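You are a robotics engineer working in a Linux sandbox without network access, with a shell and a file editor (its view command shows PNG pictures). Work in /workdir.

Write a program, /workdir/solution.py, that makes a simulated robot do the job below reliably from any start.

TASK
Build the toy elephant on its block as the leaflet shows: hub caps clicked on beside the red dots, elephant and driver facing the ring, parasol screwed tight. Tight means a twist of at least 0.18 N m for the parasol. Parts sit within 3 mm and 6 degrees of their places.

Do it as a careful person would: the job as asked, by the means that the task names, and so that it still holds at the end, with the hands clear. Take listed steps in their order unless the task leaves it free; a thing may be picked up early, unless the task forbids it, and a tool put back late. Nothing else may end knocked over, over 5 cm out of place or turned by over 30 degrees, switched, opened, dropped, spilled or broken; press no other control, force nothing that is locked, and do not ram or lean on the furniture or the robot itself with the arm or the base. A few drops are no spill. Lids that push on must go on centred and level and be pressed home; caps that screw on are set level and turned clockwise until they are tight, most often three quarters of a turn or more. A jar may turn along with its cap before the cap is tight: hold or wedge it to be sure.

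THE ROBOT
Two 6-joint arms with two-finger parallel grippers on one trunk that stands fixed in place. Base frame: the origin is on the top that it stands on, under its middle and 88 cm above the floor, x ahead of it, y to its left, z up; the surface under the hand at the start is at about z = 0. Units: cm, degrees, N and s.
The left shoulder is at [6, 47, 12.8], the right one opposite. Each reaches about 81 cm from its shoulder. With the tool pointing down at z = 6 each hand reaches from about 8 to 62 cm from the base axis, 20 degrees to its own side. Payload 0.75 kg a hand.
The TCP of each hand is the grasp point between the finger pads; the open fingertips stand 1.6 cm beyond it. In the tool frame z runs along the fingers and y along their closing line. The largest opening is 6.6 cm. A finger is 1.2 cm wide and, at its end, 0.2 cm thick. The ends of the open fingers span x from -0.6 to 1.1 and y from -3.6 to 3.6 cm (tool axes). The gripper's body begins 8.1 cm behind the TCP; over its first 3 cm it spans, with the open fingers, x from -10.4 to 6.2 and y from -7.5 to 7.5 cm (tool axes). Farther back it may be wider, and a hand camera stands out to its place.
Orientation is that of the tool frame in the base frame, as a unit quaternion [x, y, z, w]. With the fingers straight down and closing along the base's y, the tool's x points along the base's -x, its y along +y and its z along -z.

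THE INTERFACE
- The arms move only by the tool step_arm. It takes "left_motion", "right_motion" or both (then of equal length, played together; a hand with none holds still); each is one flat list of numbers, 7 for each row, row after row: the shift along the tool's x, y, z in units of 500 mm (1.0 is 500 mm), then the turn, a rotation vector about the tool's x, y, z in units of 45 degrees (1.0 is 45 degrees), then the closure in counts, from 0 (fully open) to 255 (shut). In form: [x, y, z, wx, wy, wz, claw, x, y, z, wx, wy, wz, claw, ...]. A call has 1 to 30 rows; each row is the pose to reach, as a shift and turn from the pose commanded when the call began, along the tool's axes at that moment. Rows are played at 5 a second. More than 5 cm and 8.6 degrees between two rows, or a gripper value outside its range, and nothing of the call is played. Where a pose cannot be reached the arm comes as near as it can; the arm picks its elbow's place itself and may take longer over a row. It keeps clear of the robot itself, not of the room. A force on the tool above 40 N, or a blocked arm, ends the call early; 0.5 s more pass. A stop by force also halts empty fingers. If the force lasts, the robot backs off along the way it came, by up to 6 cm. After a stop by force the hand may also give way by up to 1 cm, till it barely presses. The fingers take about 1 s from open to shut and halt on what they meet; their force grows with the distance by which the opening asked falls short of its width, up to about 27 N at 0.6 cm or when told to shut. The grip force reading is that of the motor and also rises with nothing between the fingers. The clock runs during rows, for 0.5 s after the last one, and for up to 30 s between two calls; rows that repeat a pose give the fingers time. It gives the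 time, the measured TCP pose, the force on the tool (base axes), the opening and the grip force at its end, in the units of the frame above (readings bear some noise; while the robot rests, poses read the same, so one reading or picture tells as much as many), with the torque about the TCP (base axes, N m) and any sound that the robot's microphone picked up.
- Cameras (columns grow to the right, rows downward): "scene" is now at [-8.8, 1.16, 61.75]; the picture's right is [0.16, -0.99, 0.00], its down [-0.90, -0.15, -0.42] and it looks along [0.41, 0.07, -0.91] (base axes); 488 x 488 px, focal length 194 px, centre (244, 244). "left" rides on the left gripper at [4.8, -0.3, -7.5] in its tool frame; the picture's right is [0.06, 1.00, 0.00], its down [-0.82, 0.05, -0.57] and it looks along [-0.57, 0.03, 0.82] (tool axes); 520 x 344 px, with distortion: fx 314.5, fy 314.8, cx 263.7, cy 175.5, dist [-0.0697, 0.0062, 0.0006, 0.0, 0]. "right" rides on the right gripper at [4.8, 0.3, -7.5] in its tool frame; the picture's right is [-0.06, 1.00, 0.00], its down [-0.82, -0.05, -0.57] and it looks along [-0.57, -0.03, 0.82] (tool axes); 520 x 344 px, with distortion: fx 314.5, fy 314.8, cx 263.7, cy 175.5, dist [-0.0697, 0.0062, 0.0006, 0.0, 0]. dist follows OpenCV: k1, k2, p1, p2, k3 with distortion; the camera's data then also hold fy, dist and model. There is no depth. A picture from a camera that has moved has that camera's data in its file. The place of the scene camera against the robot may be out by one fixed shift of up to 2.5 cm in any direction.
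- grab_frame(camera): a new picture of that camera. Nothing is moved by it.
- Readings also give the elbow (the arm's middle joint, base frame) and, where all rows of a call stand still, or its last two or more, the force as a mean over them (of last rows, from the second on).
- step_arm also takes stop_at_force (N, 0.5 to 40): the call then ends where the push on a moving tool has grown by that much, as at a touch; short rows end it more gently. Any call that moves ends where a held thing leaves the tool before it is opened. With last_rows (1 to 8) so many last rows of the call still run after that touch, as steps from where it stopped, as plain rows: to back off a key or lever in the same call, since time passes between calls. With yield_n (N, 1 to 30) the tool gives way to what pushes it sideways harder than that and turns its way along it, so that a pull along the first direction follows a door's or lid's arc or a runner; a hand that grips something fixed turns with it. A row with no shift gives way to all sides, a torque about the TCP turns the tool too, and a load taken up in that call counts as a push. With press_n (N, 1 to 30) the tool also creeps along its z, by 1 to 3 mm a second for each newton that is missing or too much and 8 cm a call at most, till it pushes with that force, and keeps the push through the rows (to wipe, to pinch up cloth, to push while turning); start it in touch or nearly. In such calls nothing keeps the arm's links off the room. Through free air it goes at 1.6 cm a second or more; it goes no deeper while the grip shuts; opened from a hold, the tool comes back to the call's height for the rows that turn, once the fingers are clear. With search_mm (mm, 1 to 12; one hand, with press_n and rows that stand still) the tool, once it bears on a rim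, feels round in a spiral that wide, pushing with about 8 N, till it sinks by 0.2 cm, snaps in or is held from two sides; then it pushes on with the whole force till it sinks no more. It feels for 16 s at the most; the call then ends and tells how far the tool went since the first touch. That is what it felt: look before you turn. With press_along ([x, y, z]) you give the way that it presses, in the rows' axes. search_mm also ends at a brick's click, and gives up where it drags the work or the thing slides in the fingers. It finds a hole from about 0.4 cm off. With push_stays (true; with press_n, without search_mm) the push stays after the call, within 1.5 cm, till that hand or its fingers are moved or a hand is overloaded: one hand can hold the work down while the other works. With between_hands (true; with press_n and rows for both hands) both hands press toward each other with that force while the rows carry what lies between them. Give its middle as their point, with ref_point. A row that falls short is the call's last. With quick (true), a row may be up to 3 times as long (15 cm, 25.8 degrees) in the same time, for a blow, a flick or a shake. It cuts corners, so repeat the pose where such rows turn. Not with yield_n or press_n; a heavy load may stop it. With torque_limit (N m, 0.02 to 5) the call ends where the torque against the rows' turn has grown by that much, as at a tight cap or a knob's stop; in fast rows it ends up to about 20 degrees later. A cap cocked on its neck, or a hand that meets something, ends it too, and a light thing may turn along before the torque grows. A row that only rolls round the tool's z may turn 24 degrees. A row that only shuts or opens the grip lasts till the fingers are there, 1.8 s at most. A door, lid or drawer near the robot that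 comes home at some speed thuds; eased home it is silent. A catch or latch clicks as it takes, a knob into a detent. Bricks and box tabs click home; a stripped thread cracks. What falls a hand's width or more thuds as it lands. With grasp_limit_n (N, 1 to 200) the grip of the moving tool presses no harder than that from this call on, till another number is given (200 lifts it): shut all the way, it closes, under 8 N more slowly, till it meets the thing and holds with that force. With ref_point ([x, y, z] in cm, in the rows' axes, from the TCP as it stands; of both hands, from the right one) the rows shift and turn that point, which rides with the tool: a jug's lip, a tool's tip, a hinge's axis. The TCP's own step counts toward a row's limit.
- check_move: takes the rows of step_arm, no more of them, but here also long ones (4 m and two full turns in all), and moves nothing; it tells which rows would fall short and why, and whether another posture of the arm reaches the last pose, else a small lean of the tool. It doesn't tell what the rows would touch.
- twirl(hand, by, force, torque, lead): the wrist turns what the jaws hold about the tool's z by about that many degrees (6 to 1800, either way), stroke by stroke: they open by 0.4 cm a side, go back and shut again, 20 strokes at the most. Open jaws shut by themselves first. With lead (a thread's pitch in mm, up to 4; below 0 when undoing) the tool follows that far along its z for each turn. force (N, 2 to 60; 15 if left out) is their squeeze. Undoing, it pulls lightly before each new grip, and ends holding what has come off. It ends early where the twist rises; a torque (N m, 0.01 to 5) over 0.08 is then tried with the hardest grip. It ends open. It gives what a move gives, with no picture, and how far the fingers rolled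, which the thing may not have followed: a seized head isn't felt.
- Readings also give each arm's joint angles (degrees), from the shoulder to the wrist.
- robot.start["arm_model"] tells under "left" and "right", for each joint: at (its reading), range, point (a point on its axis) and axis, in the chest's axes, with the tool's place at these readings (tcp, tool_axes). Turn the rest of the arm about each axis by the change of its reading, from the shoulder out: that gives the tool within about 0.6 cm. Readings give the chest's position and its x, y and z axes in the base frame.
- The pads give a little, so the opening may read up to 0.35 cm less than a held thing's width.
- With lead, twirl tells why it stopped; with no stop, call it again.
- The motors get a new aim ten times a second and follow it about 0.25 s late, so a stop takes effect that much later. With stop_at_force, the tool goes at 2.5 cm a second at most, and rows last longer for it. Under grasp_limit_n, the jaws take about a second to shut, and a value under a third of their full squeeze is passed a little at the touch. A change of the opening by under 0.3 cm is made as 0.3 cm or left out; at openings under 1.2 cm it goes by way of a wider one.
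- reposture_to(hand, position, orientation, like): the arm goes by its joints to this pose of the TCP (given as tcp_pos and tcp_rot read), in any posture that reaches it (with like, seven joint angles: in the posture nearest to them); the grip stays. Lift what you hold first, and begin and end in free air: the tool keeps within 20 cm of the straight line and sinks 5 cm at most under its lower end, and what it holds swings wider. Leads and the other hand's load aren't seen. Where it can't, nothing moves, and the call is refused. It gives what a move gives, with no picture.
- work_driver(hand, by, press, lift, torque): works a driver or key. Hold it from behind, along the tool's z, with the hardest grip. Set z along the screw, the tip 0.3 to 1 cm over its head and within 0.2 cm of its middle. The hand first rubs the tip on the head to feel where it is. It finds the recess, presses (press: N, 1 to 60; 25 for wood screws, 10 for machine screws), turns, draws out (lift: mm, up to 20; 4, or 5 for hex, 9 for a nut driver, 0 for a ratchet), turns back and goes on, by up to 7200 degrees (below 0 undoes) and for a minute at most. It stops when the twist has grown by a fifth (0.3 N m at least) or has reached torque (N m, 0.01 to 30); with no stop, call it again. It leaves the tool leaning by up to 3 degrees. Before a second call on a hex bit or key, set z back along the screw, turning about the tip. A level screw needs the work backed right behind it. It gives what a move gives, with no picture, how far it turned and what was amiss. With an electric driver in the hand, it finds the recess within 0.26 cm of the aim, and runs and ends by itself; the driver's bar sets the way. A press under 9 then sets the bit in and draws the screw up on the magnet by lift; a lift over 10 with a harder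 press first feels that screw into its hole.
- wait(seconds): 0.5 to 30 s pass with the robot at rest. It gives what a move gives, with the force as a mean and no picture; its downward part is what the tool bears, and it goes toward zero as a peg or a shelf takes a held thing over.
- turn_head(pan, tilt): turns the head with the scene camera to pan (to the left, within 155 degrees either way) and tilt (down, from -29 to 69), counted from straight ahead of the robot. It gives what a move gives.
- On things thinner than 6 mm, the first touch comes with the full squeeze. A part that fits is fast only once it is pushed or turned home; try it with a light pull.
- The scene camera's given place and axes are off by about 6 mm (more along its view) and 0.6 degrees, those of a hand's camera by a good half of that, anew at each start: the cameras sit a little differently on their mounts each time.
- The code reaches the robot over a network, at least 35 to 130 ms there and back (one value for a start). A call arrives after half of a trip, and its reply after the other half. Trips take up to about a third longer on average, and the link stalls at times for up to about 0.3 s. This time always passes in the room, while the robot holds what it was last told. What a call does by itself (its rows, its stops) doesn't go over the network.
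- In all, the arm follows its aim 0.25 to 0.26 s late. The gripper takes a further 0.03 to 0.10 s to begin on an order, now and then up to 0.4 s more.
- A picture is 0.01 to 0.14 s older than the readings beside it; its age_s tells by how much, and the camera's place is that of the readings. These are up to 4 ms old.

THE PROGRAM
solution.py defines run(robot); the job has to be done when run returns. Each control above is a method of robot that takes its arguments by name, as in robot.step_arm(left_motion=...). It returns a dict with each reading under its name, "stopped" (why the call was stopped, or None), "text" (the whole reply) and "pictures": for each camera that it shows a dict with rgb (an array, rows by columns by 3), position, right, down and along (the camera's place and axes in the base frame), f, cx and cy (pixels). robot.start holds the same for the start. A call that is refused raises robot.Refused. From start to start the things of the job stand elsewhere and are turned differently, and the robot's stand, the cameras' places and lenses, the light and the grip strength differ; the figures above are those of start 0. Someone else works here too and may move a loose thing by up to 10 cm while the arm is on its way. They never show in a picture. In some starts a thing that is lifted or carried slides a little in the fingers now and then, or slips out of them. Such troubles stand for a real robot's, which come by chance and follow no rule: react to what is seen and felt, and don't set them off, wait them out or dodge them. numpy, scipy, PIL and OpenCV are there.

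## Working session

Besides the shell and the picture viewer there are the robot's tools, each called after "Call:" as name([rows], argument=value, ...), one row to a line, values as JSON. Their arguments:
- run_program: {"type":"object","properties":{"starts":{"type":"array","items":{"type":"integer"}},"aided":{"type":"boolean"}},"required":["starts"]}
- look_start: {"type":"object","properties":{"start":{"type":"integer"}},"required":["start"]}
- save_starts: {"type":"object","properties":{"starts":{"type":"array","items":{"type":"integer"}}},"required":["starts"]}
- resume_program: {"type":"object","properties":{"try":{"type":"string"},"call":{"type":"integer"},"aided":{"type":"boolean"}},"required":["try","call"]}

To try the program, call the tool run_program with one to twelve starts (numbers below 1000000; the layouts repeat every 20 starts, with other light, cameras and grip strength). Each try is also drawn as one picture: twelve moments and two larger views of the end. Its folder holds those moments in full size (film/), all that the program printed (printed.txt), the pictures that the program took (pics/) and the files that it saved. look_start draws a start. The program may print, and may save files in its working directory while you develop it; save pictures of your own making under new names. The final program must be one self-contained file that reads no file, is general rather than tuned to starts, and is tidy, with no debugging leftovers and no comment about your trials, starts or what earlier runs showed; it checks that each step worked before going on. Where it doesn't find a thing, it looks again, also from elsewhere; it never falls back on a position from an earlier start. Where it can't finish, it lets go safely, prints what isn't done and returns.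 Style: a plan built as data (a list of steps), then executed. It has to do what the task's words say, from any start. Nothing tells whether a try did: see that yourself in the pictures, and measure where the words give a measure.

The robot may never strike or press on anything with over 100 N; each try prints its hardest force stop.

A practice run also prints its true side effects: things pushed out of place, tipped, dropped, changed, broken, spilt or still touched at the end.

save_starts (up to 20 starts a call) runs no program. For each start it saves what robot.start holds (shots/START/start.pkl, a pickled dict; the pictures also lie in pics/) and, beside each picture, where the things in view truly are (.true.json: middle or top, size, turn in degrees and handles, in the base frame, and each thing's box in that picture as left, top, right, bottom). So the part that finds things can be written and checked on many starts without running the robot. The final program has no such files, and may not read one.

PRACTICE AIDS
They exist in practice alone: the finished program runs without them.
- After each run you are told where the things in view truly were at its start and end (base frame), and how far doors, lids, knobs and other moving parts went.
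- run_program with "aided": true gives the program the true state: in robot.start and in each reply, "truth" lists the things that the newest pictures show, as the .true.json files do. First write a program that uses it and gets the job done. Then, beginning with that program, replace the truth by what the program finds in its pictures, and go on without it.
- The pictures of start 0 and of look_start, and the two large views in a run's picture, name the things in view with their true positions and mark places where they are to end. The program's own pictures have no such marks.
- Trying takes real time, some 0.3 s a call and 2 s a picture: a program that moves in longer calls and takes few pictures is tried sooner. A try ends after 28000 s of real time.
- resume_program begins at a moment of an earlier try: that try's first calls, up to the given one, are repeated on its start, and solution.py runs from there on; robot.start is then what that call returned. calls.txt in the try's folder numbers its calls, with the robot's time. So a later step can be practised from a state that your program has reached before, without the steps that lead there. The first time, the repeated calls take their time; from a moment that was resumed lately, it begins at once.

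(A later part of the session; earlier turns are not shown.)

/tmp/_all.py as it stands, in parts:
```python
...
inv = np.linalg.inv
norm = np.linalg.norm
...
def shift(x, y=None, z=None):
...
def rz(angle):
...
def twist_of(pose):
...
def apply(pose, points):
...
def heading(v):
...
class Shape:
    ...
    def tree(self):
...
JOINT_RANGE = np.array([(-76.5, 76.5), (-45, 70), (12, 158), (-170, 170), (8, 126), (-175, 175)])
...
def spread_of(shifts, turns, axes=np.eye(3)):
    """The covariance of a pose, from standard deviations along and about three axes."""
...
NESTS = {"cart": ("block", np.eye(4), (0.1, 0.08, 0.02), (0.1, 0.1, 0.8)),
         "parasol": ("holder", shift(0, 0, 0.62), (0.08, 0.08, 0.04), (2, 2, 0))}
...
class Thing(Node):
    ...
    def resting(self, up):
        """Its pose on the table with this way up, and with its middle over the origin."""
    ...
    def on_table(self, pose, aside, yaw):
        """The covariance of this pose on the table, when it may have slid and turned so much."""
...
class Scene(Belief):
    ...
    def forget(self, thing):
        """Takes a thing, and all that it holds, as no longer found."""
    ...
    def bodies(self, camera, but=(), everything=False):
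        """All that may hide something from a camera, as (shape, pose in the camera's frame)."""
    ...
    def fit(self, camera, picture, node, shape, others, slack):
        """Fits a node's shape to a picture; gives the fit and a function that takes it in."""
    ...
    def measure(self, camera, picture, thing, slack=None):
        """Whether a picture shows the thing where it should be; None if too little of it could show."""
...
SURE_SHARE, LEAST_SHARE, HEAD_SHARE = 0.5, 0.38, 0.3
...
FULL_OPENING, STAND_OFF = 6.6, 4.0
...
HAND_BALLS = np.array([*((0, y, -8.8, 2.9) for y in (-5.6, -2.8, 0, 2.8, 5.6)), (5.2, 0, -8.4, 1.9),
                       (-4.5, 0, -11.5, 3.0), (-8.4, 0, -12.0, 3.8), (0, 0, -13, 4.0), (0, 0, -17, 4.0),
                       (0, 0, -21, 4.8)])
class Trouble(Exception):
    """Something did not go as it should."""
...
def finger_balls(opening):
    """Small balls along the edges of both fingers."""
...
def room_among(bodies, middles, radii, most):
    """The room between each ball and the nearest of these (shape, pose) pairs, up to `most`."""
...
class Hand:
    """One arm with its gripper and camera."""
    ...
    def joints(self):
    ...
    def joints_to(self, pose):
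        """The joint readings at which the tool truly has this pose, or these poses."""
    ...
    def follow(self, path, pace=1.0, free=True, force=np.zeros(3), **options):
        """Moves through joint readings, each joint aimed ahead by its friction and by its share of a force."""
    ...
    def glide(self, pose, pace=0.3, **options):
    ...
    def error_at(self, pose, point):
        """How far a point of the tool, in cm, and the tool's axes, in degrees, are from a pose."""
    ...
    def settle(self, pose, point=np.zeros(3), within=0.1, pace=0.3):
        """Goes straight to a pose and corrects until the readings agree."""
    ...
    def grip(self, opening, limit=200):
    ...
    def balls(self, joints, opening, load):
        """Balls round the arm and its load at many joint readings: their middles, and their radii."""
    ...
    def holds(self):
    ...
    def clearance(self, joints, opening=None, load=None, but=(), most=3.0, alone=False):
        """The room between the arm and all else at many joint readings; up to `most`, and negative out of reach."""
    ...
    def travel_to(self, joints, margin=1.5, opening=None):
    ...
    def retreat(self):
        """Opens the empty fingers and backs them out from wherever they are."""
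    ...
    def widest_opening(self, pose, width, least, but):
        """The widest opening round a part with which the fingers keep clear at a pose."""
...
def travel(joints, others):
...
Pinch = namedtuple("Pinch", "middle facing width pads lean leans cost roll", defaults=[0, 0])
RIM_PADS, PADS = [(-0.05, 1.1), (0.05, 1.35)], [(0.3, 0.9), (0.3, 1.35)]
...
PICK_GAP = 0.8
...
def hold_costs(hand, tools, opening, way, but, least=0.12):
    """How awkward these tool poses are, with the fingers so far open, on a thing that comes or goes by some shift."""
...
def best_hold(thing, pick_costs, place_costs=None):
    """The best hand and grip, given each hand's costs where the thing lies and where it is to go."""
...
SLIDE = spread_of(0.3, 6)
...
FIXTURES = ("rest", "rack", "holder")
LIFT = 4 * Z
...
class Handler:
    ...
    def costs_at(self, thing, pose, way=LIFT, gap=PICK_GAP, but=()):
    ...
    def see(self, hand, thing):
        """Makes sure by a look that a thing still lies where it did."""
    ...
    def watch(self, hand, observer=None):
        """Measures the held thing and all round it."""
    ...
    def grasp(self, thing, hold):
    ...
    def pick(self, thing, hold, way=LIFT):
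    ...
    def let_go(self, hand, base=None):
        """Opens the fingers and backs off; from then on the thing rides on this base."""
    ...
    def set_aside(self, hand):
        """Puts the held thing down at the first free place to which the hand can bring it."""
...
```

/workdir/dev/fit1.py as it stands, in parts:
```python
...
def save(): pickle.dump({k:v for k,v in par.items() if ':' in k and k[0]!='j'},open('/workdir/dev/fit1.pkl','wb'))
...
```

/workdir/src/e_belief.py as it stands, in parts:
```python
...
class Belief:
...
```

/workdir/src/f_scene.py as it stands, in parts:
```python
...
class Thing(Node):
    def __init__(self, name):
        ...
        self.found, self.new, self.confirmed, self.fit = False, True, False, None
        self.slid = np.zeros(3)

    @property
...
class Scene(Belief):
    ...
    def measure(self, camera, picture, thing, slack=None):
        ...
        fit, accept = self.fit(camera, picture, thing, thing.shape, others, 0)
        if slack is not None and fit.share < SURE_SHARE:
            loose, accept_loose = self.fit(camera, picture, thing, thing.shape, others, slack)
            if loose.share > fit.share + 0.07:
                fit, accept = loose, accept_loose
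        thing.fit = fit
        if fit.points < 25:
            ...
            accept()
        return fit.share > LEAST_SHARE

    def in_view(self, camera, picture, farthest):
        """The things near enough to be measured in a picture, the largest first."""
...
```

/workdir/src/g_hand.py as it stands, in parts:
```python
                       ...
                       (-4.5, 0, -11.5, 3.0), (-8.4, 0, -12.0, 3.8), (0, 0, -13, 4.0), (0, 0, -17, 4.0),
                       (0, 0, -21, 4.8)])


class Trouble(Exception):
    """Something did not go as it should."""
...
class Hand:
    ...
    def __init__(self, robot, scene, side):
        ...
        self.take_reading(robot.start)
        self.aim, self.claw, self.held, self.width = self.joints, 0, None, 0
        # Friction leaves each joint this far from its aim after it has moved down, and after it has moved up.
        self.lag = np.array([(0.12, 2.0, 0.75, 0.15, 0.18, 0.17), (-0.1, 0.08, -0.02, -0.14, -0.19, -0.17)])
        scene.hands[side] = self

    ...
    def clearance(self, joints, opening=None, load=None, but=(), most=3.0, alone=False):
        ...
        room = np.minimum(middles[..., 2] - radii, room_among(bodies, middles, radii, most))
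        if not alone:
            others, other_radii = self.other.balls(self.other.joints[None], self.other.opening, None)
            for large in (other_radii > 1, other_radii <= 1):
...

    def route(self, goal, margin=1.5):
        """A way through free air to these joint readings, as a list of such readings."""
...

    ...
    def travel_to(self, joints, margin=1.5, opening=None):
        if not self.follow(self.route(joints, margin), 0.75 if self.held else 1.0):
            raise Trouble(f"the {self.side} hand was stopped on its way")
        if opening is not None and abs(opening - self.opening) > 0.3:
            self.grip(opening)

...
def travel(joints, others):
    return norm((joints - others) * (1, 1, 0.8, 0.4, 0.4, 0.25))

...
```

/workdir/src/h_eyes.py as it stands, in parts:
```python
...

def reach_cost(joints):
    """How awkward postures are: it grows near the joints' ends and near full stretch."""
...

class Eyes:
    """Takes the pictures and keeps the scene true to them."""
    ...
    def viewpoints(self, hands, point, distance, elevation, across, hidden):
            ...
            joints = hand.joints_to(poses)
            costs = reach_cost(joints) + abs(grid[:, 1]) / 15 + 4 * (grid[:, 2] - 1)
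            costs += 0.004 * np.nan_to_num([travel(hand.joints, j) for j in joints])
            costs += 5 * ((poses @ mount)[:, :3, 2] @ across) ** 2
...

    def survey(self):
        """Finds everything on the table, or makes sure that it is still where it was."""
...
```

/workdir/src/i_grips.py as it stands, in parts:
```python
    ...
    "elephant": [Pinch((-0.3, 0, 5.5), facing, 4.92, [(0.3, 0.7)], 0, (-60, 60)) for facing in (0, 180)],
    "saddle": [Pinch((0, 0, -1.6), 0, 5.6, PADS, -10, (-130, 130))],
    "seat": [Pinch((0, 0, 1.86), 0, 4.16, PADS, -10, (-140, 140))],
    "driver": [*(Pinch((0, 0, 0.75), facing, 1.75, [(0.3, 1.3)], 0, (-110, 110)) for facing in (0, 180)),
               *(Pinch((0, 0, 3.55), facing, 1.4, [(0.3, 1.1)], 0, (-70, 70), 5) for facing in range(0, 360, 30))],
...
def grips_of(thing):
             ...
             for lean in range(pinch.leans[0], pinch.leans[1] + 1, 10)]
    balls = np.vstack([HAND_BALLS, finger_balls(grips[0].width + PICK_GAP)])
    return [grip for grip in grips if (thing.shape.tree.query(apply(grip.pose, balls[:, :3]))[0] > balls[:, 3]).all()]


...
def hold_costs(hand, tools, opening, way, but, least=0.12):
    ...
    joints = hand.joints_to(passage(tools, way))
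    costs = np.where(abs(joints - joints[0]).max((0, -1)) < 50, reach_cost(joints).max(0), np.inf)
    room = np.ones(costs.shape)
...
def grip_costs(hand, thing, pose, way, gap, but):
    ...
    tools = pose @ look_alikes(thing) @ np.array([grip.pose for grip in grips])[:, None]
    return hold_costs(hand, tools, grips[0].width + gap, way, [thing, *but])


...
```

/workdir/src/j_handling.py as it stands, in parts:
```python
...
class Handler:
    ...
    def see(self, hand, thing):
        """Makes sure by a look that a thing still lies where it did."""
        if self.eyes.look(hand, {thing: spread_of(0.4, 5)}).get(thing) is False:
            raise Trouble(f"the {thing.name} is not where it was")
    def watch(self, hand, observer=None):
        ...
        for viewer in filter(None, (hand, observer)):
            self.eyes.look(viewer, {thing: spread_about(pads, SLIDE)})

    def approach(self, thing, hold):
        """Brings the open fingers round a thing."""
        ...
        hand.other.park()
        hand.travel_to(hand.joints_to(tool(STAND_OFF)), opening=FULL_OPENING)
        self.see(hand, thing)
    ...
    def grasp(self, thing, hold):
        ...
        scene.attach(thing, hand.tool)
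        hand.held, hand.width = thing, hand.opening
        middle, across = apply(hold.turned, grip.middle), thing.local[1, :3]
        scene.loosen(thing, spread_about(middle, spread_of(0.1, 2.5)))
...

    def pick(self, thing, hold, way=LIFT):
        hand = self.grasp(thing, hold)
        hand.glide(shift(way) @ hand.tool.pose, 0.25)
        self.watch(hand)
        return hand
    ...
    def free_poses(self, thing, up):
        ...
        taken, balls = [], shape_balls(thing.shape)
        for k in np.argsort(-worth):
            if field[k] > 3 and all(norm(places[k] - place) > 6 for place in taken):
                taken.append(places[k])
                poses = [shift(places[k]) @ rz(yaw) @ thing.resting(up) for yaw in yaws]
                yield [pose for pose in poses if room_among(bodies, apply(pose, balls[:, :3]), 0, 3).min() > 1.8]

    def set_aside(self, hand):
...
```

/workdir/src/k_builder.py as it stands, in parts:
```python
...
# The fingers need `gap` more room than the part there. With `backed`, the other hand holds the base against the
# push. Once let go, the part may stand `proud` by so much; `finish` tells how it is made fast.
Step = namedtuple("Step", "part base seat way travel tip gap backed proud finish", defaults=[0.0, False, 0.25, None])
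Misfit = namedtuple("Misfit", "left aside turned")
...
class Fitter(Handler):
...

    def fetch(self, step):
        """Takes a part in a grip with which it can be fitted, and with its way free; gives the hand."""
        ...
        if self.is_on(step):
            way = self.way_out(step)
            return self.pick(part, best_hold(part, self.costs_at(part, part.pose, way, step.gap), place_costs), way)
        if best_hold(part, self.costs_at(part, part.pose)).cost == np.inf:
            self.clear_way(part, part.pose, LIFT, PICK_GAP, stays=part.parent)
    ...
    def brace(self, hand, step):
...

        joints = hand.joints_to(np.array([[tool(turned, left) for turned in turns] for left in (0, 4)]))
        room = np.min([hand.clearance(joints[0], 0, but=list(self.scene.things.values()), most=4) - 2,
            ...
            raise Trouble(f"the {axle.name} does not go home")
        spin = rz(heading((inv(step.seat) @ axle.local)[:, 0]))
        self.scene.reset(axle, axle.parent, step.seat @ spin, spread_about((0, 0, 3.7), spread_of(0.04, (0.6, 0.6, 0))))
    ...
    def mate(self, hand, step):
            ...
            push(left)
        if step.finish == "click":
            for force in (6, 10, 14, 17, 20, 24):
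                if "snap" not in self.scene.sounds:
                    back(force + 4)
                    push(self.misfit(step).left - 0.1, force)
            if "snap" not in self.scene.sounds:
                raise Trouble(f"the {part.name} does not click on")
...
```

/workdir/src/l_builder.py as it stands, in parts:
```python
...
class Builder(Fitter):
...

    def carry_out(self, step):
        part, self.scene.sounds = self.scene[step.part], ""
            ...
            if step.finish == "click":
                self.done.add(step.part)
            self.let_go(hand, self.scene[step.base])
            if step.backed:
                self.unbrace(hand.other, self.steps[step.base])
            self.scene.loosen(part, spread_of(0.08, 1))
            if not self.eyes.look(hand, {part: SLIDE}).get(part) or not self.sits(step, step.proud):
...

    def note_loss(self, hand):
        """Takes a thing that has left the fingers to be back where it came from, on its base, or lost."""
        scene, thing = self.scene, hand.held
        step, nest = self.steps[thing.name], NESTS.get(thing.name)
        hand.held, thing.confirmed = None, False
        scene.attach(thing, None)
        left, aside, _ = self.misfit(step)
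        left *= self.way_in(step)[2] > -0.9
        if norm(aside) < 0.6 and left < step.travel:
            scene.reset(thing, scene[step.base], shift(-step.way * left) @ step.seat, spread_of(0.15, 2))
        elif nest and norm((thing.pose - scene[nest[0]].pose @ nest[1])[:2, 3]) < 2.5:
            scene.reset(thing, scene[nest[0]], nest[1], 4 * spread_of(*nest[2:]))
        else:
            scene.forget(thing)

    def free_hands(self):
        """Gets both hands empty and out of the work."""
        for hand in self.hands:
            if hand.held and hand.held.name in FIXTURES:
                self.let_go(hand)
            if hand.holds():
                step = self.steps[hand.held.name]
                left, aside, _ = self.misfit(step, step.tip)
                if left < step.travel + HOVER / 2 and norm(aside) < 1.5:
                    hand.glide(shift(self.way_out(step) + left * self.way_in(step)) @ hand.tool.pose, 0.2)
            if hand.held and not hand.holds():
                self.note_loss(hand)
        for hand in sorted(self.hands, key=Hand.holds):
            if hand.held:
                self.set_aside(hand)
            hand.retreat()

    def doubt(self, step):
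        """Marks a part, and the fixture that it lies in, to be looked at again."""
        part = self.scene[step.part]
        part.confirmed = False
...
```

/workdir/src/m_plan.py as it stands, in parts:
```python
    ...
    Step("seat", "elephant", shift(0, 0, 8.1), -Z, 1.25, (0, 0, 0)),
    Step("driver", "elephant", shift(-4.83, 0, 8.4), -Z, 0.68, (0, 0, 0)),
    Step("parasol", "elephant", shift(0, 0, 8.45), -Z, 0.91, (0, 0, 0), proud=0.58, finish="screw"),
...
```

```bash
cd /workdir; dev/lg.sh 031_start40 33 44 axle,rest | grep look | cut -c1-120; dev/lg.sh 031_start40 91 102 axle,rest | grep look| cut -c1-120; python3 dev/show.py 031_start40 95 rear_axle 2; cp /tmp/a.png /tmp/b.png; python3 dev/show.py 031_start40 95 none 2; python3 -c "
from PIL import Image
a,b=Image.open('/tmp/a.png'),Image.open('/tmp/b.png'); box=(200,150,900,688); S=Image.new('RGB',(1400,538)); S.paste(a.crop(box),(0,0)); S.paste(b.crop(box),(700,0)); S.save('/tmp/a.png')"; sed -n '/^class Picture/,/^class Matcher/p' src/d_vision.py | tail -n +10
```

```text
[33 76] look L
[35 81] look L rest:0.80/501 raxle:0.62/207 faxle:0.61/339
[37 84] look L rest:0.79/497 faxle:0.61/399 raxle:0.68/126
[41 90] look L rest:0.47/480 faxle:0.33/342! raxle:0.30/123!
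[44 94] look L rest:0.60/314 faxle:0.61/476 raxle:0.29/258!
[91 192] look L
[93 198] look L rest:0.71/468 raxle:0.35/351! block:0.35/157! faxle:0.45/173
[95 200] look L rest:0.72/468 raxle:0.34/399! block:0.32/143! faxle:0.46/181
[98 204] look L rest:0.73/481 raxle:0.36/473! block:0.28/83! faxle:0.43/108
[102 212] look L rest:0.63/353 raxle:0.52/478 block:0.35/55! faxle:0.39/181
        self.read_pose = frame(data["position"], data["along"], data["right"])
        self.smooth = cv2.GaussianBlur(self.rgb.astype(np.float32), (0, 0), 0.7)
        red, green, blue = cv2.split(cv2.log(self.smooth + 8))
        self.tint = np.stack([red - blue, green - (red + blue) / 2, (red + green + blue) / 3])
        self.table_tint = np.zeros(2)

    def project(self, points):
        """Pixels of points in the camera's frame."""
        xy = points[..., :2] / np.maximum(points[..., 2:], 0.1)
        x, y = xy[..., 0], xy[..., 1]
        r2 = np.minimum(x * x + y * y, 3.0)
        k1, k2, p1, p2, k3 = self.dist
        gain = 1 + r2 * (k1 + r2 * (k2 + r2 * k3))
        bent = np.stack([x * gain + 2 * p1 * x * y + p2 * (r2 + 2 * x * x),
                         y * gain + p1 * (r2 + 2 * y * y) + 2 * p2 * x * y], -1)
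        return bent * self.focal + self.centre

    def rays(self, pixels):
        """Directions, in the camera's frame, that these pixels look along."""
        pixels = np.asarray(pixels, float)
        ray = np.concatenate([(pixels - self.centre) / self.focal, np.ones(pixels.shape[:-1] + (1,))], -1)
        for _ in range(6):
            ray[..., :2] += (pixels - self.project(ray)) / self.focal
        return ray

    def inside(self, pixels, border=3):
        return ((pixels > border) & (pixels < np.array([self.width, self.height]) - 1 - border)).all(-1)

    def measure_table(self):
        """The hue of the table, which is the bluest large area before the robot."""
        pixels = np.mgrid[0:self.width:4, 0:self.height:4].reshape(2, -1).T
        ground = on_level(self.read_pose, self.rays(pixels), 0)
        pixels = pixels[(abs(ground[:, :2] - (30, 0)) < (25, 58)).all(1)]
        hues = self.tint[:2, pixels[:, 1], pixels[:, 0]].T
        return np.median(hues[hues[:, 0] < np.percentile(hues[:, 0], 15) + 0.12], axis=0)

    def table_area(self, camera):
        """The pixels whose rays end on the table."""
        pixels = np.mgrid[0:self.height, 0:self.width][::-1].transpose(1, 2, 0)[::4, ::4]
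        area = (abs(on_level(camera, self.rays(pixels), 0)[..., :2] - (35, 0)) < (42, 72)).all(-1)
        if camera[2, 3] > 55:
            blue = cv2.erode(np.uint8(area & (self.likeness[TABLE, ::4, ::4] > 0.6)), np.ones((3, 3), np.uint8))
            _, labels, stats, _ = cv2.connectedComponentsWithStats(blue)
            large = blue * (stats[labels, cv2.CC_STAT_AREA] > 0.2 * stats[1:, cv2.CC_STAT_AREA].max())
            area = cv2.dilate(cv2.fillConvexPoly(large, cv2.convexHull(cv2.findNonZero(large)), 1), None)
        return cv2.resize(np.uint8(area), (self.width, self.height), interpolation=cv2.INTER_NEAREST) > 0

    @cached_property
    def likeness(self):
        """For each colour, how much each pixel looks like it, from 0 to 1."""
        tint = self.tint - np.float32([*self.table_tint, 0])[:, None, None]
        table = (abs(tint[0]) < 0.1) & (abs(tint[1]) < 0.05)
        tint[2] -= np.median(tint[2][table] if table.sum() > 2000 else tint[2])
        odds = np.zeros((8, self.height, self.width), np.float32)
        for colour, (mean, spread) in TINTS.items():
            off = 1 + sum(((tint[k] - mean[k]) / spread[k]) ** 2 for k in range(3)) / 6
            odds[colour] = 1 / (off * off) ** 2
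        odds /= odds.sum(0)
        likeness = odds.copy()
        for colour, others in PASSES_FOR.items():
            likeness[colour] += sum(odds[other] * share for other, share in others.items())
        return likeness


def on_level(camera, rays, height):
    """Where a camera's rays meet a level plane."""
    ways = rays @ camera[:3, :3].T
    return camera[:3, 3] + ways * (height - camera[2, 3]) / np.minimum(ways[..., 2:], -1e-3)


def sample(image, pixels):
    pixels = np.asarray(pixels, np.float32)
    return cv2.remap(image, pixels[..., 0], pixels[..., 1], cv2.INTER_LINEAR, borderMode=cv2.BORDER_REPLICATE)


def covered(points, bodies, slack=0.06):
    """Which points (camera frame) lie behind a face of these (shape, pose) pairs."""
    hidden = np.zeros(len(points), bool)
    flat = points[:, :2] / points[:, 2:]
    for shape, pose in bodies:
        middle = apply(pose, shape.middle)
        beside = norm(np.cross(points, middle), axis=1) / norm(points, axis=1)
        near = np.flatnonzero((beside < shape.radius) & (points[:, 2] > middle[2] - shape.radius) & ~hidden)
        if not len(near):
            continue
        corners = apply(pose, shape.vertices)[shape.faces[shape.facing(inv(pose)[:3, 3])]]
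        corners = corners[corners[..., 2].min(1) > 0.3]
        seen = corners[..., :2] / corners[..., 2:]
        low, high = seen.min(1), seen.max(1)
        u, v = flat[near, :1], flat[near, 1:]
        i, j = np.nonzero((u >= low[:, 0]) & (u <= high[:, 0]) & (v >= low[:, 1]) & (v <= high[:, 1]))
        i = near[i]
        arms = seen[j] - flat[i, None]
        after, last = np.roll(arms, -1, 1), np.roll(arms, -2, 1)
        share = after[..., 0] * last[..., 1] - after[..., 1] * last[..., 0]
        share /= share.sum(1, keepdims=True) - 1e-18
        depth = 1 / np.maximum((share / corners[j, :, 2]).sum(1), 1e-9)
        hidden[i[(share > -1e-6).all(1) & (depth < points[i, 2] - slack)]] = True
    return hidden


def shadow(picture, bodies, margin, behind=np.inf):
    """The pixels that these (shape, pose) pairs take up, nearer than some distance."""
    mask = np.zeros((picture.height, picture.width), np.uint8)
    for shape, pose in bodies:
        points = apply(pose, shape.vertices)
        if norm(apply(pose, shape.middle)) < behind:
            faces = shape.faces[shape.facing(inv(pose)[:3, 3]) & (points[shape.faces, 2].min(1) > 0.3)]
            for corners in np.round(np.clip(picture.project(points), -3000, 3000)).astype(np.int32)[faces]:
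                cv2.fillConvexPoly(mask, corners, 1)
    return cv2.dilate(mask, np.ones((2 * margin + 1,) * 2, np.uint8)) > 0


class Matcher:
```

View /tmp/a.png

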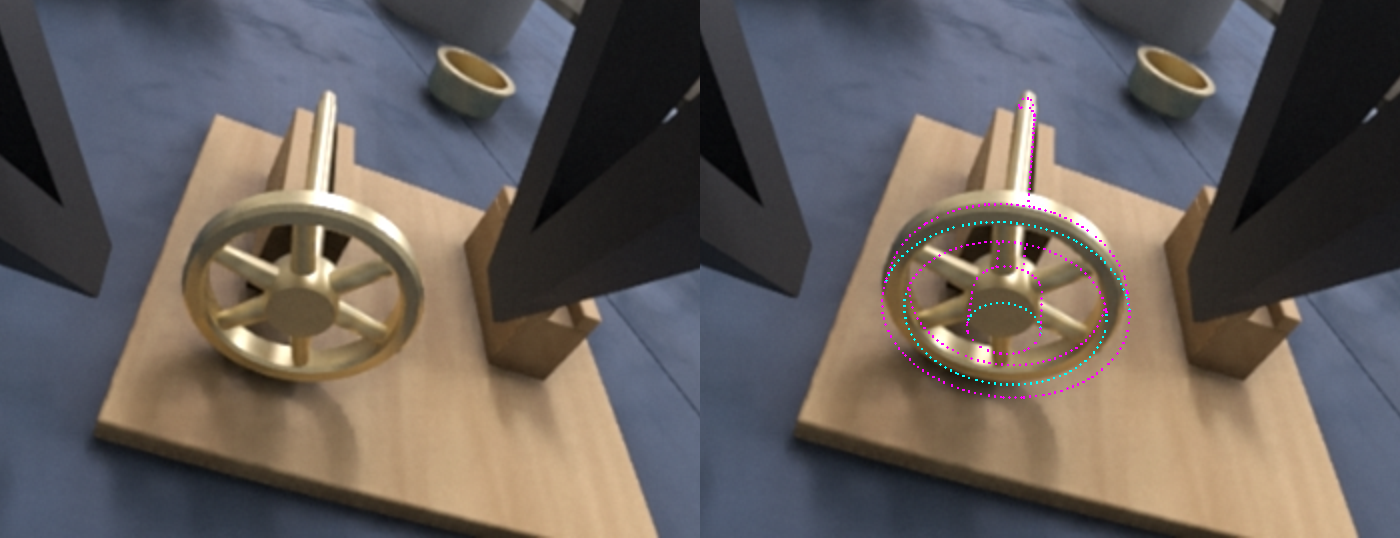

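```bash
cd /workdir; sed -n '/^class Matcher/,/^def visible_edges/p' src/d_vision.py | head -75; cat > /tmp/t.py <<'E'
exec(open('/workdir/dev/replay.py').read())
np.set_printoptions(precision=2,suppress=True,linewidth=200)
for run,c,n in (('031_start40',93,'rear axle'),('031_start40',95,'rear axle'),('031_start40',98,'rear axle'),('031_start40',41,'front axle')):
    sc,L,R,eyes,cam,p,d=load(f'/workdir/runs/{run}/looks/{c}.pkl','before'); t=sc[n]
    others=sc.bodies(cam,[t]); print(c, twist_of(inv(NESTS[n][1])@t.local))
    for sl in (0,spread_of(0.4,5),spread_of(0.2,2),spread_of(0.4,1),spread_of((0.05,0.05,0.5),1)):
        f=sc.fit(cam,p,t,t.shape,others,sl)[0]; print('   %.2f'%f.share,f.change)
E
python3 /tmp/t.py; dev/lg.sh 031_start40 33 44 axle,rest | grep -v look | cut -c1-120
```

```text
class Matcher:
    """Slides a shape's coloured silhouette over a picture, in cells of a few pixels."""

    BORDER = 110

    def __init__(self, picture, shape, distance, taken):
        self.picture, self.shape = picture, shape
        self.cell = max(1, round(shape.radius / distance * picture.focal[0] / 24))
        self.colours = [c for c in np.unique(shape.face_colour) if c != HOLE]
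        likeness = picture.likeness
        maps = [likeness[c] - likeness[TABLE] * 0.7 - 0.3 * (1 - likeness[BLACK]) * (1 - likeness[c])
                for c in self.colours] + [-likeness[self.colours].max(0)]
        scale = 1 / self.cell
        self.maps = [np.pad(cv2.resize(m * ~taken, None, fx=scale, fy=scale, interpolation=cv2.INTER_AREA), self.BORDER)
                     for m in maps]

    def slide(self, pose, reach):
        """The best match within so many pixels of a pose: its score, its score for each cell, and its pose."""
        points, colours = (part[:7000] for part in self.shape.skin)
        points = apply(pose, points)
        cells = np.round((self.picture.project(points) + 0.5) / self.cell - 0.5).astype(int)
        steps = min(int(reach / self.cell) + 1, 40)
        low, high = cells.min(0) - 3, cells.max(0) + 4
        (x0, y0), (x1, y1) = low + self.BORDER - steps, high + self.BORDER + steps
        if points[:, 2].min() < 1 or min(x0, y0) < 0 or y1 > self.maps[0].shape[0] or x1 > self.maps[0].shape[1]:
            return -np.inf, -np.inf, pose
        far_first = np.argsort(-points[:, 2])
        labels = np.full((high - low)[::-1], TABLE)
        labels[tuple((cells - low)[far_first].T[::-1])] = colours[far_first]
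        body = np.uint8(labels != TABLE)
        around = cv2.dilate(body, np.ones((5, 5), np.uint8)) - cv2.morphologyEx(body, cv2.MORPH_CLOSE, np.ones((2, 2)))
        stamps = [labels == c for c in self.colours] + [around * (labels == TABLE)]
        scores = sum(cv2.matchTemplate(m[y0:y1, x0:x1], np.float32(stamp), cv2.TM_CCORR)
                     for m, stamp in zip(self.maps, stamps))
        _, score, _, best = cv2.minMaxLoc(scores)
        middle = (low + high) / 2 * self.cell
        before, after = self.picture.rays([middle, middle + (np.array(best) - steps) * self.cell])
        return score, score / body.sum(), turn_onto(before, after) @ pose

    def slide_level(self, camera, pose, reach):
        """The best match for a pose in the base frame that keeps its height: its score in cm2, and its pose."""
        score, _, slid = self.slide(inv(camera) @ pose, reach)
        middle, seen = apply(pose, self.shape.middle), apply(slid, self.shape.middle)
        return score * (self.cell * seen[2] / self.picture.focal[0]) ** 2, \
            shift(on_level(camera, seen, middle[2]) - middle) @ pose


Edges = namedtuple("Edges", "ends along points ways weights colours outline")


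def edge_pixels(picture, edges, pose):
    """Where the edge points lie in the picture, and the edges' outward normals there."""
    pixels = picture.project(apply(pose, edges.points))
    way = picture.project(apply(pose, edges.points + edges.ways * 1e-3)) - pixels
    return pixels, np.c_[-way[:, 1], way[:, 0]] / np.maximum(norm(way, axis=1, keepdims=True), 1e-12)


def visible_edges(picture, shape, pose, others, spacing=3.0):
93 [ 0.03  0.02 -0.03  0.04  0.22 -0.  ]
   0.37 [ 0.03  0.2  -0.09  0.08 -0.01  0.07]
   0.26 [ 0.69  0.89 -0.29 -1.21  4.62  0.03]
   0.59 [-0.06  0.3   0.45  0.58 -0.28 -0.08]
   0.31 [ 0.69  0.91 -0.    0.33 -0.24  0.09]
   0.59 [-0.05  0.3   0.47  0.64 -0.24  0.03]
95 [ 0.03  0.02 -0.04  0.05  0.22 -0.  ]
   0.36 [-0.03  0.09 -0.09  0.41 -0.06 -0.03]
   0.27 [0.84 0.68 0.03 0.7  2.89 1.04]
   0.59 [-0.02  0.11  0.4   0.89 -0.15 -0.18]
   0.33 [-0.53  0.6   0.01  0.65 -0.43 -0.12]
   0.58 [-0.02  0.11  0.41  0.89 -0.13 -0.02]
98 [ 0.03  0.02 -0.04  0.07  0.22 -0.  ]
   0.37 [-0.02  0.12 -0.07  0.46 -0.02 -0.03]
   0.25 [ 1.    0.64 -0.29 -4.25  3.52  1.03]
   0.59 [-0.01  0.12  0.42  0.94  0.03 -0.46]
   0.59 [-0.    0.12  0.42  0.94  0.01 -0.33]
   0.59 [-0.    0.12  0.42  0.93  0.04 -0.32]
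41 [ 0.02  0.   -0.03 -0.04  0.09 -0.  ]
   0.21 [ 0.04  0.02  0.06  0.05 -0.09 -0.  ]
   0.57 [0.01 0.46 0.12 0.43 0.24 2.28]
   0.56 [-0.    0.46  0.11  0.45  0.16  0.07]
   0.56 [-0.01  0.46  0.11  0.42  0.16 -0.04]
   0.57 [ 0.02  0.45  0.13  0.38  0.31 -0.04]
[33 76] PICK front axle L cost 6.7 lean -100 z [-0.38 -0.03 -0.92]
[34 81] move L 1.0 err [0.06 -0.03 0.37] at [16.52 30.36 8.06] F [-1.1 3.2 3.5] op 6.57
[36 84] move L 0.3 err [0.05 0. 0.09] at [15.81 30.3 6.12] F [-3.6 0.4 -1. ] op 6.57
[38 85] grip L 5.96 -> 5.96 0.1
[39 88] move L 0.2 err [0.01 -0.03 0.42] at [14.93 30.2 4.41] F [-5.9 8.6 11.2] op 5.82
[40 90] move L 0.2 err [0. -0.13 0.07] at [14.92 30.09 4.06] F [-5.1 3.9 4.6] op 5.89
[42 91] grip L 0.00 -> 4.68 32.4
[43 94] move L 0.25 err [-0.04 -0.05 -0.15] at [14.9 30.09 7.88] F [5.5 -3.2 -2.8] op 4.68
```

```bash
cd /workdir; cat dev/sub.py; cat > /tmp/e.py <<'E'
exec(open('/workdir/dev/sub.py').read())
# ---- scene
sub('f_', '''        if slack is not None and fit.share < SURE_SHARE:
            loose, accept_loose = self.fit(camera, picture, thing, thing.shape, others, slack)
            if loose.share > fit.share + 0.07:
                fit, accept = loose, accept_loose
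''', '''        for scale in (0.2, 1):
            if slack is not None and fit.share < SURE_SHARE + 0.15 * (scale < 1):
                loose, accept_loose = self.fit(camera, picture, thing, thing.shape, others, scale * slack)
                if loose.share > fit.share + 0.07:
                    fit, accept = loose, accept_loose
''')
sub('f_', '''        return fit.share > LEAST_SHARE

''', '''        return bool(fit.share > LEAST_SHARE)

    def find_turn(self, camera, picture, thing):
        """Tries a thing at all turns about its axis and takes the best; tells by how much that turned it."""
        pose, others = inv(camera.pose) @ thing.pose, self.bodies(camera, [thing])
        spread = spread_of((0.15, 0.15, 0.06), (0.5, 0.5, 5))
        fits = {angle: align(picture, thing.shape, pose @ rz(angle), spread, others) for angle in range(-180, 180, 12)}
        angle = max(fits, key=lambda angle: fits[angle].share)
        self.reset(thing, thing.parent, thing.local @ rz(angle + fits[angle].change[5]), 2 * spread)
        self.measure(camera, picture, thing)
        return angle

''')
sub('d_', "(35, 0)) < (42, 72))", "(25, 0)) < (34, 66))")
# ---- hand
sub('g_', '''                       (0, 0, -21, 4.8)])
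''', '''                       (0, 0, -21, 4.8)])
# The robot keeps its grippers out of upright capsules round its mast and its arms' feet: x, y, top and radius.
KEEP_OUT = [(0, 0, 12, 5.6), (7.3, 47, 3.7, 11.5), (7.3, -47, 3.7, 11.5)]
''')
sub('g_', '''        if not alone:
            others,''', '''        gripper = slice(len(HAND_BALLS) + len(finger_balls(0)))
        for *top, radius in KEEP_OUT:
            off = np.maximum(middles[:, gripper] - top, (-np.inf, -np.inf, 0))
            room[:, gripper] = np.minimum(room[:, gripper], norm(off, axis=-1) - radii[gripper] - radius)
        if not alone:
            others,''')
sub('g_', '''        if not self.follow(self.route(joints, margin), 0.75 if self.held else 1.0):
            raise Trouble(f"the {self.side} hand was stopped on its way")
        if opening is not None and abs(opening - self.opening) > 0.3:
''', '''        if opening and opening < self.opening - 0.3:
            self.grip(opening)
        if not self.follow(self.route(joints, margin), 0.75 if self.held else 1.0):
            raise Trouble(f"the {self.side} hand was stopped on its way")
        if opening and opening > self.opening + 0.3:
''')
sub('g_', '''        self.aim, self.claw, self.held, self.width = self.joints, 0, None, 0
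''', '''        self.aim, self.claw, self.held, self.width = self.joints, 0, None, 0
        self.mishaps = []
''')
sub('g_', '''    def route(self, goal''', '''    def awkwardness(self, joints):
        """The cost of postures: it grows near the joints' ends, near full stretch, and where things went wrong."""
        room = np.nan_to_num(np.minimum(joints - JOINT_RANGE[:, 0], JOINT_RANGE[:, 1] - joints), nan=-1)
        cost = (np.maximum(1 - room / (6, 10, 36, 20, 18, 20), 0) ** 2 * (3, 3, 6, 3, 3, 3)).sum(-1)
        cost += 3 * sum(travel(joints, mishap) < 15 for mishap in self.mishaps)
        return np.where((room > (1, 3, 6, 3, 3, 3)).all(-1), cost, np.inf)

    def route(self, goal''')
sub('g_', "return norm((joints - others) * (1, 1, 0.8, 0.4, 0.4, 0.25))", "return norm((joints - others) * (1, 1, 0.8, 0.4, 0.4, 0.25), axis=-1)")
# ---- eyes
s=open('/workdir/src/h_eyes.py').read()
s=s[:s.index('def reach_cost')]+s[s.index('class Eyes'):]
open('/workdir/src/h_eyes.py','w').write(s)
sub('h_', "reach_cost(joints) + abs", "hand.awkwardness(joints) + abs")
sub('h_', "np.nan_to_num([travel(hand.joints, j) for j in joints])", "np.nan_to_num(travel(hand.joints, joints))")
sub('h_', '''    def survey(self):''', '''    def study(self, thing):
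        """Looks closely at a nearly round thing from its side, to tell which way it faces."""
        for _ in range(3):
            hand = self.go_and_see(thing.middle, 14, 60, thing.pose[:3, 0], [thing])
            if not hand or not self.look(hand, {thing: thing.on_table(thing.pose, 0.4, 5)}).get(thing):
                return
            if abs(self.scene.find_turn(hand.camera, self.last, thing)) < 30:
                return

    def survey(self):''')
# ---- grips
sub('i_', '''    "saddle": [Pinch((0, 0, -1.6), 0, 5.6, PADS, -10, (-130, 130))],''', '''    "saddle": [Pinch((0, 0, -1.6), 0, 5.6, PADS, -10, (-130, 130)), Pinch((0, 0, 0), 90, 4.0, PADS[:1], 0, (-30, 30), 4)],''')
sub('i_', "*(Pinch((0, 0, 0.75), facing, 1.75, [(0.3, 1.3)], 0, (-110, 110)) for", "*(Pinch((0, 0, 0.75), facing, 1.75, [(0.3, 1.3)], 0, (-110, 110), facing / 60) for")
sub('i_', '''    balls = np.vstack([HAND_BALLS, finger_balls(grips[0].width + PICK_GAP)])
    return [grip for grip in grips if (thing.shape.tree.query(apply(grip.pose, balls[:, :3]))[0] > balls[:, 3]).all()]
''', '''    return [grip for grip in grips for balls in [np.vstack([HAND_BALLS, finger_balls(grip.width + PICK_GAP)])]
            if (thing.shape.tree.query(apply(grip.pose, balls[:, :3]))[0] > balls[:, 3]).all()]
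''')
sub('i_', "reach_cost(joints).max(0), np.inf)", "hand.awkwardness(joints).max(0), np.inf)")
sub('i_', '''    return hold_costs(hand, tools, grips[0].width + gap, way, [thing, *but])
''', '''    costs, widths = np.empty(tools.shape[:2]), np.array([grip.width for grip in grips])
    for width in set(widths):
        costs[widths == width] = hold_costs(hand, tools[widths == width], width + gap, way, [thing, *but])
    return costs
''')
# ---- handling
sub('j_', '''        if self.eyes.look(hand, {thing: spread_of(0.4, 5)}).get(thing) is False:''', '''        slacks = {thing: spread_of(0.4, 5)}
        if thing.parent and thing.parent.name in FIXTURES:
            slacks[thing.parent] = spread_of((0.4, 0.4, 0.02), (0.1, 0.1, 3))
        if self.eyes.look(hand, slacks).get(thing) is False:''')
sub('j_', '''            self.eyes.look(viewer, {thing: spread_about(pads, SLIDE)})
''', '''            self.eyes.look(viewer, {thing: spread_about(pads, SLIDE)})
        thing.last_seen = thing.pose
''')
sub('j_', "hand.travel_to(hand.joints_to(tool(STAND_OFF)), opening=FULL_OPENING)", "hand.travel_to(hand.joints_to(tool(STAND_OFF)), opening=hand.widest_opening(tool(2.2), grip.width, PICK_GAP, [thing]))")
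sub('j_', "        hand.held, hand.width = thing, hand.opening\n", "        hand.held, hand.width, thing.last_seen = thing, hand.opening, thing.pose\n")
sub('j_', '''    def pick(self, thing, hold, way=LIFT):
        hand = self.grasp(thing, hold)
        hand.glide(shift(way) @ hand.tool.pose, 0.25)
''', '''    def pick(self, thing, hold):
        hand = self.grasp(thing, hold)
        hand.glide(shift(LIFT) @ hand.tool.pose, 0.25)
''')
sub('j_', '''        for k in np.argsort(-worth):
            if field[k] > 3 and all(norm(places[k] - place) > 6 for place in taken):
                taken.append(places[k])
                poses = [shift(places[k]) @ rz(yaw) @ thing.resting(up) for yaw in yaws]
                yield [pose for pose in poses if room_among(bodies, apply(pose, balls[:, :3]), 0, 3).min() > 1.8]
''', '''        for room, k in product((1.8, 1.0), np.argsort(-worth)):
            if field[k] > 3 and all(norm(places[k] - place) > 6 for place in taken):
                poses = [shift(places[k]) @ rz(yaw) @ thing.resting(up) for yaw in yaws]
                poses = [pose for pose in poses if room_among(bodies, apply(pose, balls[:, :3]), 0, 3).min() > room]
                if poses:
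                    taken.append(places[k])
                    yield poses
''')
sub('f_', "        self.slid = np.zeros(3)\n", "        self.slid, self.last_seen = np.zeros(3), None\n")
# ---- fitter
sub('k_', '''# push. Once let go, the part may stand `proud` by so much; `finish` tells how it is made fast.
Step = namedtuple("Step", "part base seat way travel tip gap backed proud finish", defaults=[0.0, False, 0.25, None])''',
'''# push. Once let go, the part may stand `proud` by so much; `finish` tells how it is made fast. A `keyed` part looks
# nearly round but goes on only the right way round.
Step = namedtuple("Step", "part base seat way travel tip gap backed proud finish keyed",
                  defaults=[0.0, False, 0.25, None, False])''')
sub('k_', '''            way = self.way_out(step)
            return self.pick(part, best_hold(part, self.costs_at(part, part.pose, way, step.gap), place_costs), way)
''', '''            pick_costs = self.costs_at(part, part.pose, self.way_out(step), step.gap)
            hand = self.grasp(part, best_hold(part, pick_costs, place_costs))
            if not self.withdraw(hand, step):
                raise Trouble(f"the {part.name} does not come off")
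            return hand
        if step.keyed:
            self.eyes.study(part)
''')
sub('k_', '''    def fetch(self, step):''', '''    def withdraw(self, hand, step):
        """Tries the held part with a light pull and, if it comes, draws it off its base; tells whether it came."""
        before = self.misfit(step).left
        hand.glide(shift(-1.1 * self.way_in(step)) @ hand.tool.pose, 0.15)
        self.scene.loosen(self.scene["cart"], CART_PLAY * 4)
        self.watch(hand)
        left = self.misfit(step).left
        if left < before + 0.35:
            return False
        if left < step.travel + HOVER:
            hand.glide(shift(self.way_out(step) + left * self.way_in(step)) @ hand.tool.pose, 0.2)
        return True

    def fetch(self, step):''')
s=open('/workdir/src/k_builder.py').read()
a,b=s.index("        joints = hand.joints_to(np.array([[tool(turned, left)"),s.index("        spin = rz(heading((inv(step.seat)")
s=s[:a]+'''        joints = hand.joints_to(np.array([[tool(turned, left) for turned in turns] for left in (0, 0.6, 4)]))
        room = np.min([hand.clearance(joints[0], 0, but=list(self.scene.things.values()), most=4) - 2,
                       2.5 * hand.clearance(joints[0], 0, but=[axle], alone=True),
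                       2.5 * hand.clearance(joints[1], 0, alone=True),
                       hand.clearance(joints[2], FULL_OPENING, most=1.5)], 0)
        costs = hand.awkwardness(joints).max(0) + abs(grid - (0, 50, 0)) @ (0.08, 0.04, 0.02)
        costs += np.where(room > 0.3, 4 * np.maximum(1.5 - room, 0), np.inf)
        if costs.min() == np.inf:
            raise Trouble(f"the {hand.side} hand cannot get behind the {axle.name}")
        turned = turns[costs.argmin()]
        self.scene.loosen(axle, spread_of((0.02, 0.02, 0.5), 0.2))
        hand.travel_to(hand.joints_to(tool(turned, max(self.misfit(step).left, 0) + 4)), opening=FULL_OPENING)
        self.see(hand, axle)
        nearer = np.array([tool(turned, self.misfit(step).left + gap) for gap in (4, 2.8, 2, 1.2)])
        rooms = hand.clearance(hand.joints_to(nearer), most=1.0, alone=True)
        hand.settle(nearer[np.count_nonzero(np.minimum.accumulate(rooms[1:]) > 0.6)], within=0.2)
        self.see(hand, axle)
        hand.grip(0)
        hand.settle(tool(turned, self.misfit(step).left + 0.8), within=0.2)
        hand.glide(tool(turned, -0.1), 0.12, free=False, force=way * 2)
        depth = (tool(turned, 0) - hand.tool.pose)[:3, 3] @ way
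        if depth > 0.6:
            raise Trouble(f"the {axle.name} does not go home")
        if hand.error_at(tool(turned, depth), FINGERTIPS[0])[0] > 0.25:
            hand.settle(tool(turned, depth + 0.4), within=0.15, pace=0.15)

        def back(force):
            hand.glide(tool(turned, depth), 0.12, free=False, force=way * force)
            self.scene.loosen(self.scene["cart"], CART_PLAY * 4)

        back(4)
'''+s[b:]
open('/workdir/src/k_builder.py','w').write(s)
sub('k_', "(6, 10, 14, 17, 20, 24)", "(6, 10, 14, 17, 20)")
sub('k_', '''            if "snap" not in self.scene.sounds:
                raise Trouble(f"the {part.name} does not click on")''', '''            if "snap" not in self.scene.sounds:
                back(0)
                if self.withdraw(hand, step):
                    raise Trouble(f"the {part.name} does not click on")''')
sub('m_', 'shift(-4.83, 0, 8.4), -Z, 0.68, (0, 0, 0)),', 'shift(-4.83, 0, 8.4), -Z, 0.68, (0, 0, 0), keyed=True),')
# ---- builder
s=open('/workdir/src/l_builder.py').read()
a,b=s.index("    def note_loss"),s.index("    def doubt")
s=s[:a]+'''    def note_loss(self, hand):
        """Takes a thing that has left the fingers to be on its base, back where it came from, or lost."""
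        scene, thing = self.scene, hand.held
        step, nest = self.steps[thing.name], NESTS.get(thing.name)
        hand.held, thing.confirmed = None, False
        for pose in (thing.last_seen, thing.pose):
            scene.reset(thing, None, pose, SLIDE)
            left, aside, _ = self.misfit(step)
            left *= self.way_in(step)[2] > -0.9
            if norm(aside) < 0.6 and left < step.travel:
                return scene.reset(thing, scene[step.base], shift(-step.way * left) @ step.seat, spread_of(0.15, 2))
            if nest and norm((pose - scene[nest[0]].pose @ nest[1])[:2, 3]) < 2.5:
                return scene.reset(thing, scene[nest[0]], nest[1], 4 * spread_of(*nest[2:]))
        scene.forget(thing)

    def free_hands(self):
        """Gets both hands empty and out of the work."""
        for hand in self.hands:
            if hand.held and hand.held.name in FIXTURES:
                self.let_go(hand)
            if hand.holds():
                step = self.steps[hand.held.name]
                left, aside, _ = self.misfit(step, step.tip)
                if left < step.travel + HOVER / 2 and norm(aside) < 1.5 and not self.withdraw(hand, step):
                    self.leave(hand, step)
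            if hand.held and not hand.holds():
                self.note_loss(hand)
        for hand in sorted(self.hands, key=Hand.holds):
            if hand.held:
                self.set_aside(hand)
            hand.retreat()

'''+s[b:]
open('/workdir/src/l_builder.py','w').write(s)
sub('l_', '''            if step.finish == "click":
                self.done.add(step.part)
            self.let_go(hand, self.scene[step.base])
''', '''            self.leave(hand, step)
''')
sub('l_', '''    def carry_out(self, step):''', '''    def leave(self, hand, step):
        """Lets go of a part that holds on its base."""
        if step.finish == "click":
            self.done.add(step.part)
        self.let_go(hand, self.scene[step.base])

    def carry_out(self, step):''')
sub('l_', '''        self.done.add(step.part)

    def note_loss''', '''        self.done.add(step.part)
        for hand in self.hands:
            hand.mishaps.clear()

    def note_loss''')
sub('l_', '''        """Marks a part, and the fixture that it lies in, to be looked at again."""
''', '''        """Marks a part and its fixture to be looked at again, and the hands' postures to be avoided."""
        for hand in self.hands:
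            hand.mishaps.append(hand.joints)
''')
E
python3 /tmp/e.py; grep -n "reach_cost\|\.pick(" src/*; grep -n "def reset" -A14 src/e_belief.py
```

```text
def sub(f,a,b,n=1):
    f=f if '/' in f else [g for g in __import__('glob').glob('/workdir/src/*.py') if g.split('/')[-1].startswith(f)][0]
    s=open(f).read(); assert s.count(a)>=1,(f,a); assert n==0 or s.count(a)==1,('many',f,a); open(f,'w').write(s.replace(a,b))
src/j_handling.py:162:            self.put_down(self.pick(thing, hold), pose)
src/k_builder.py:107:        return self.pick(part, hold)
97:    def reset(self, node, parent, local, spread):
98-        node.parent, node.local = parent, local
99-        self.cov[node.slot] = self.cov[:, node.slot] = 0
100-        self.loosen(node, spread)
101-
102-    def attach(self, node, parent):
103-        """From now on the node rides with this parent."""
104-        local, slopes, _ = self.relative(parent, node)
105-        change = np.eye(len(self.cov))
106-        change[node.slot] = slopes
107-        node.parent, node.local, self.cov = parent, local, change @ self.cov @ change.T
108-
109-
110-# ---------------------------------------------------------------- fitting a shape to a picture
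111-
```

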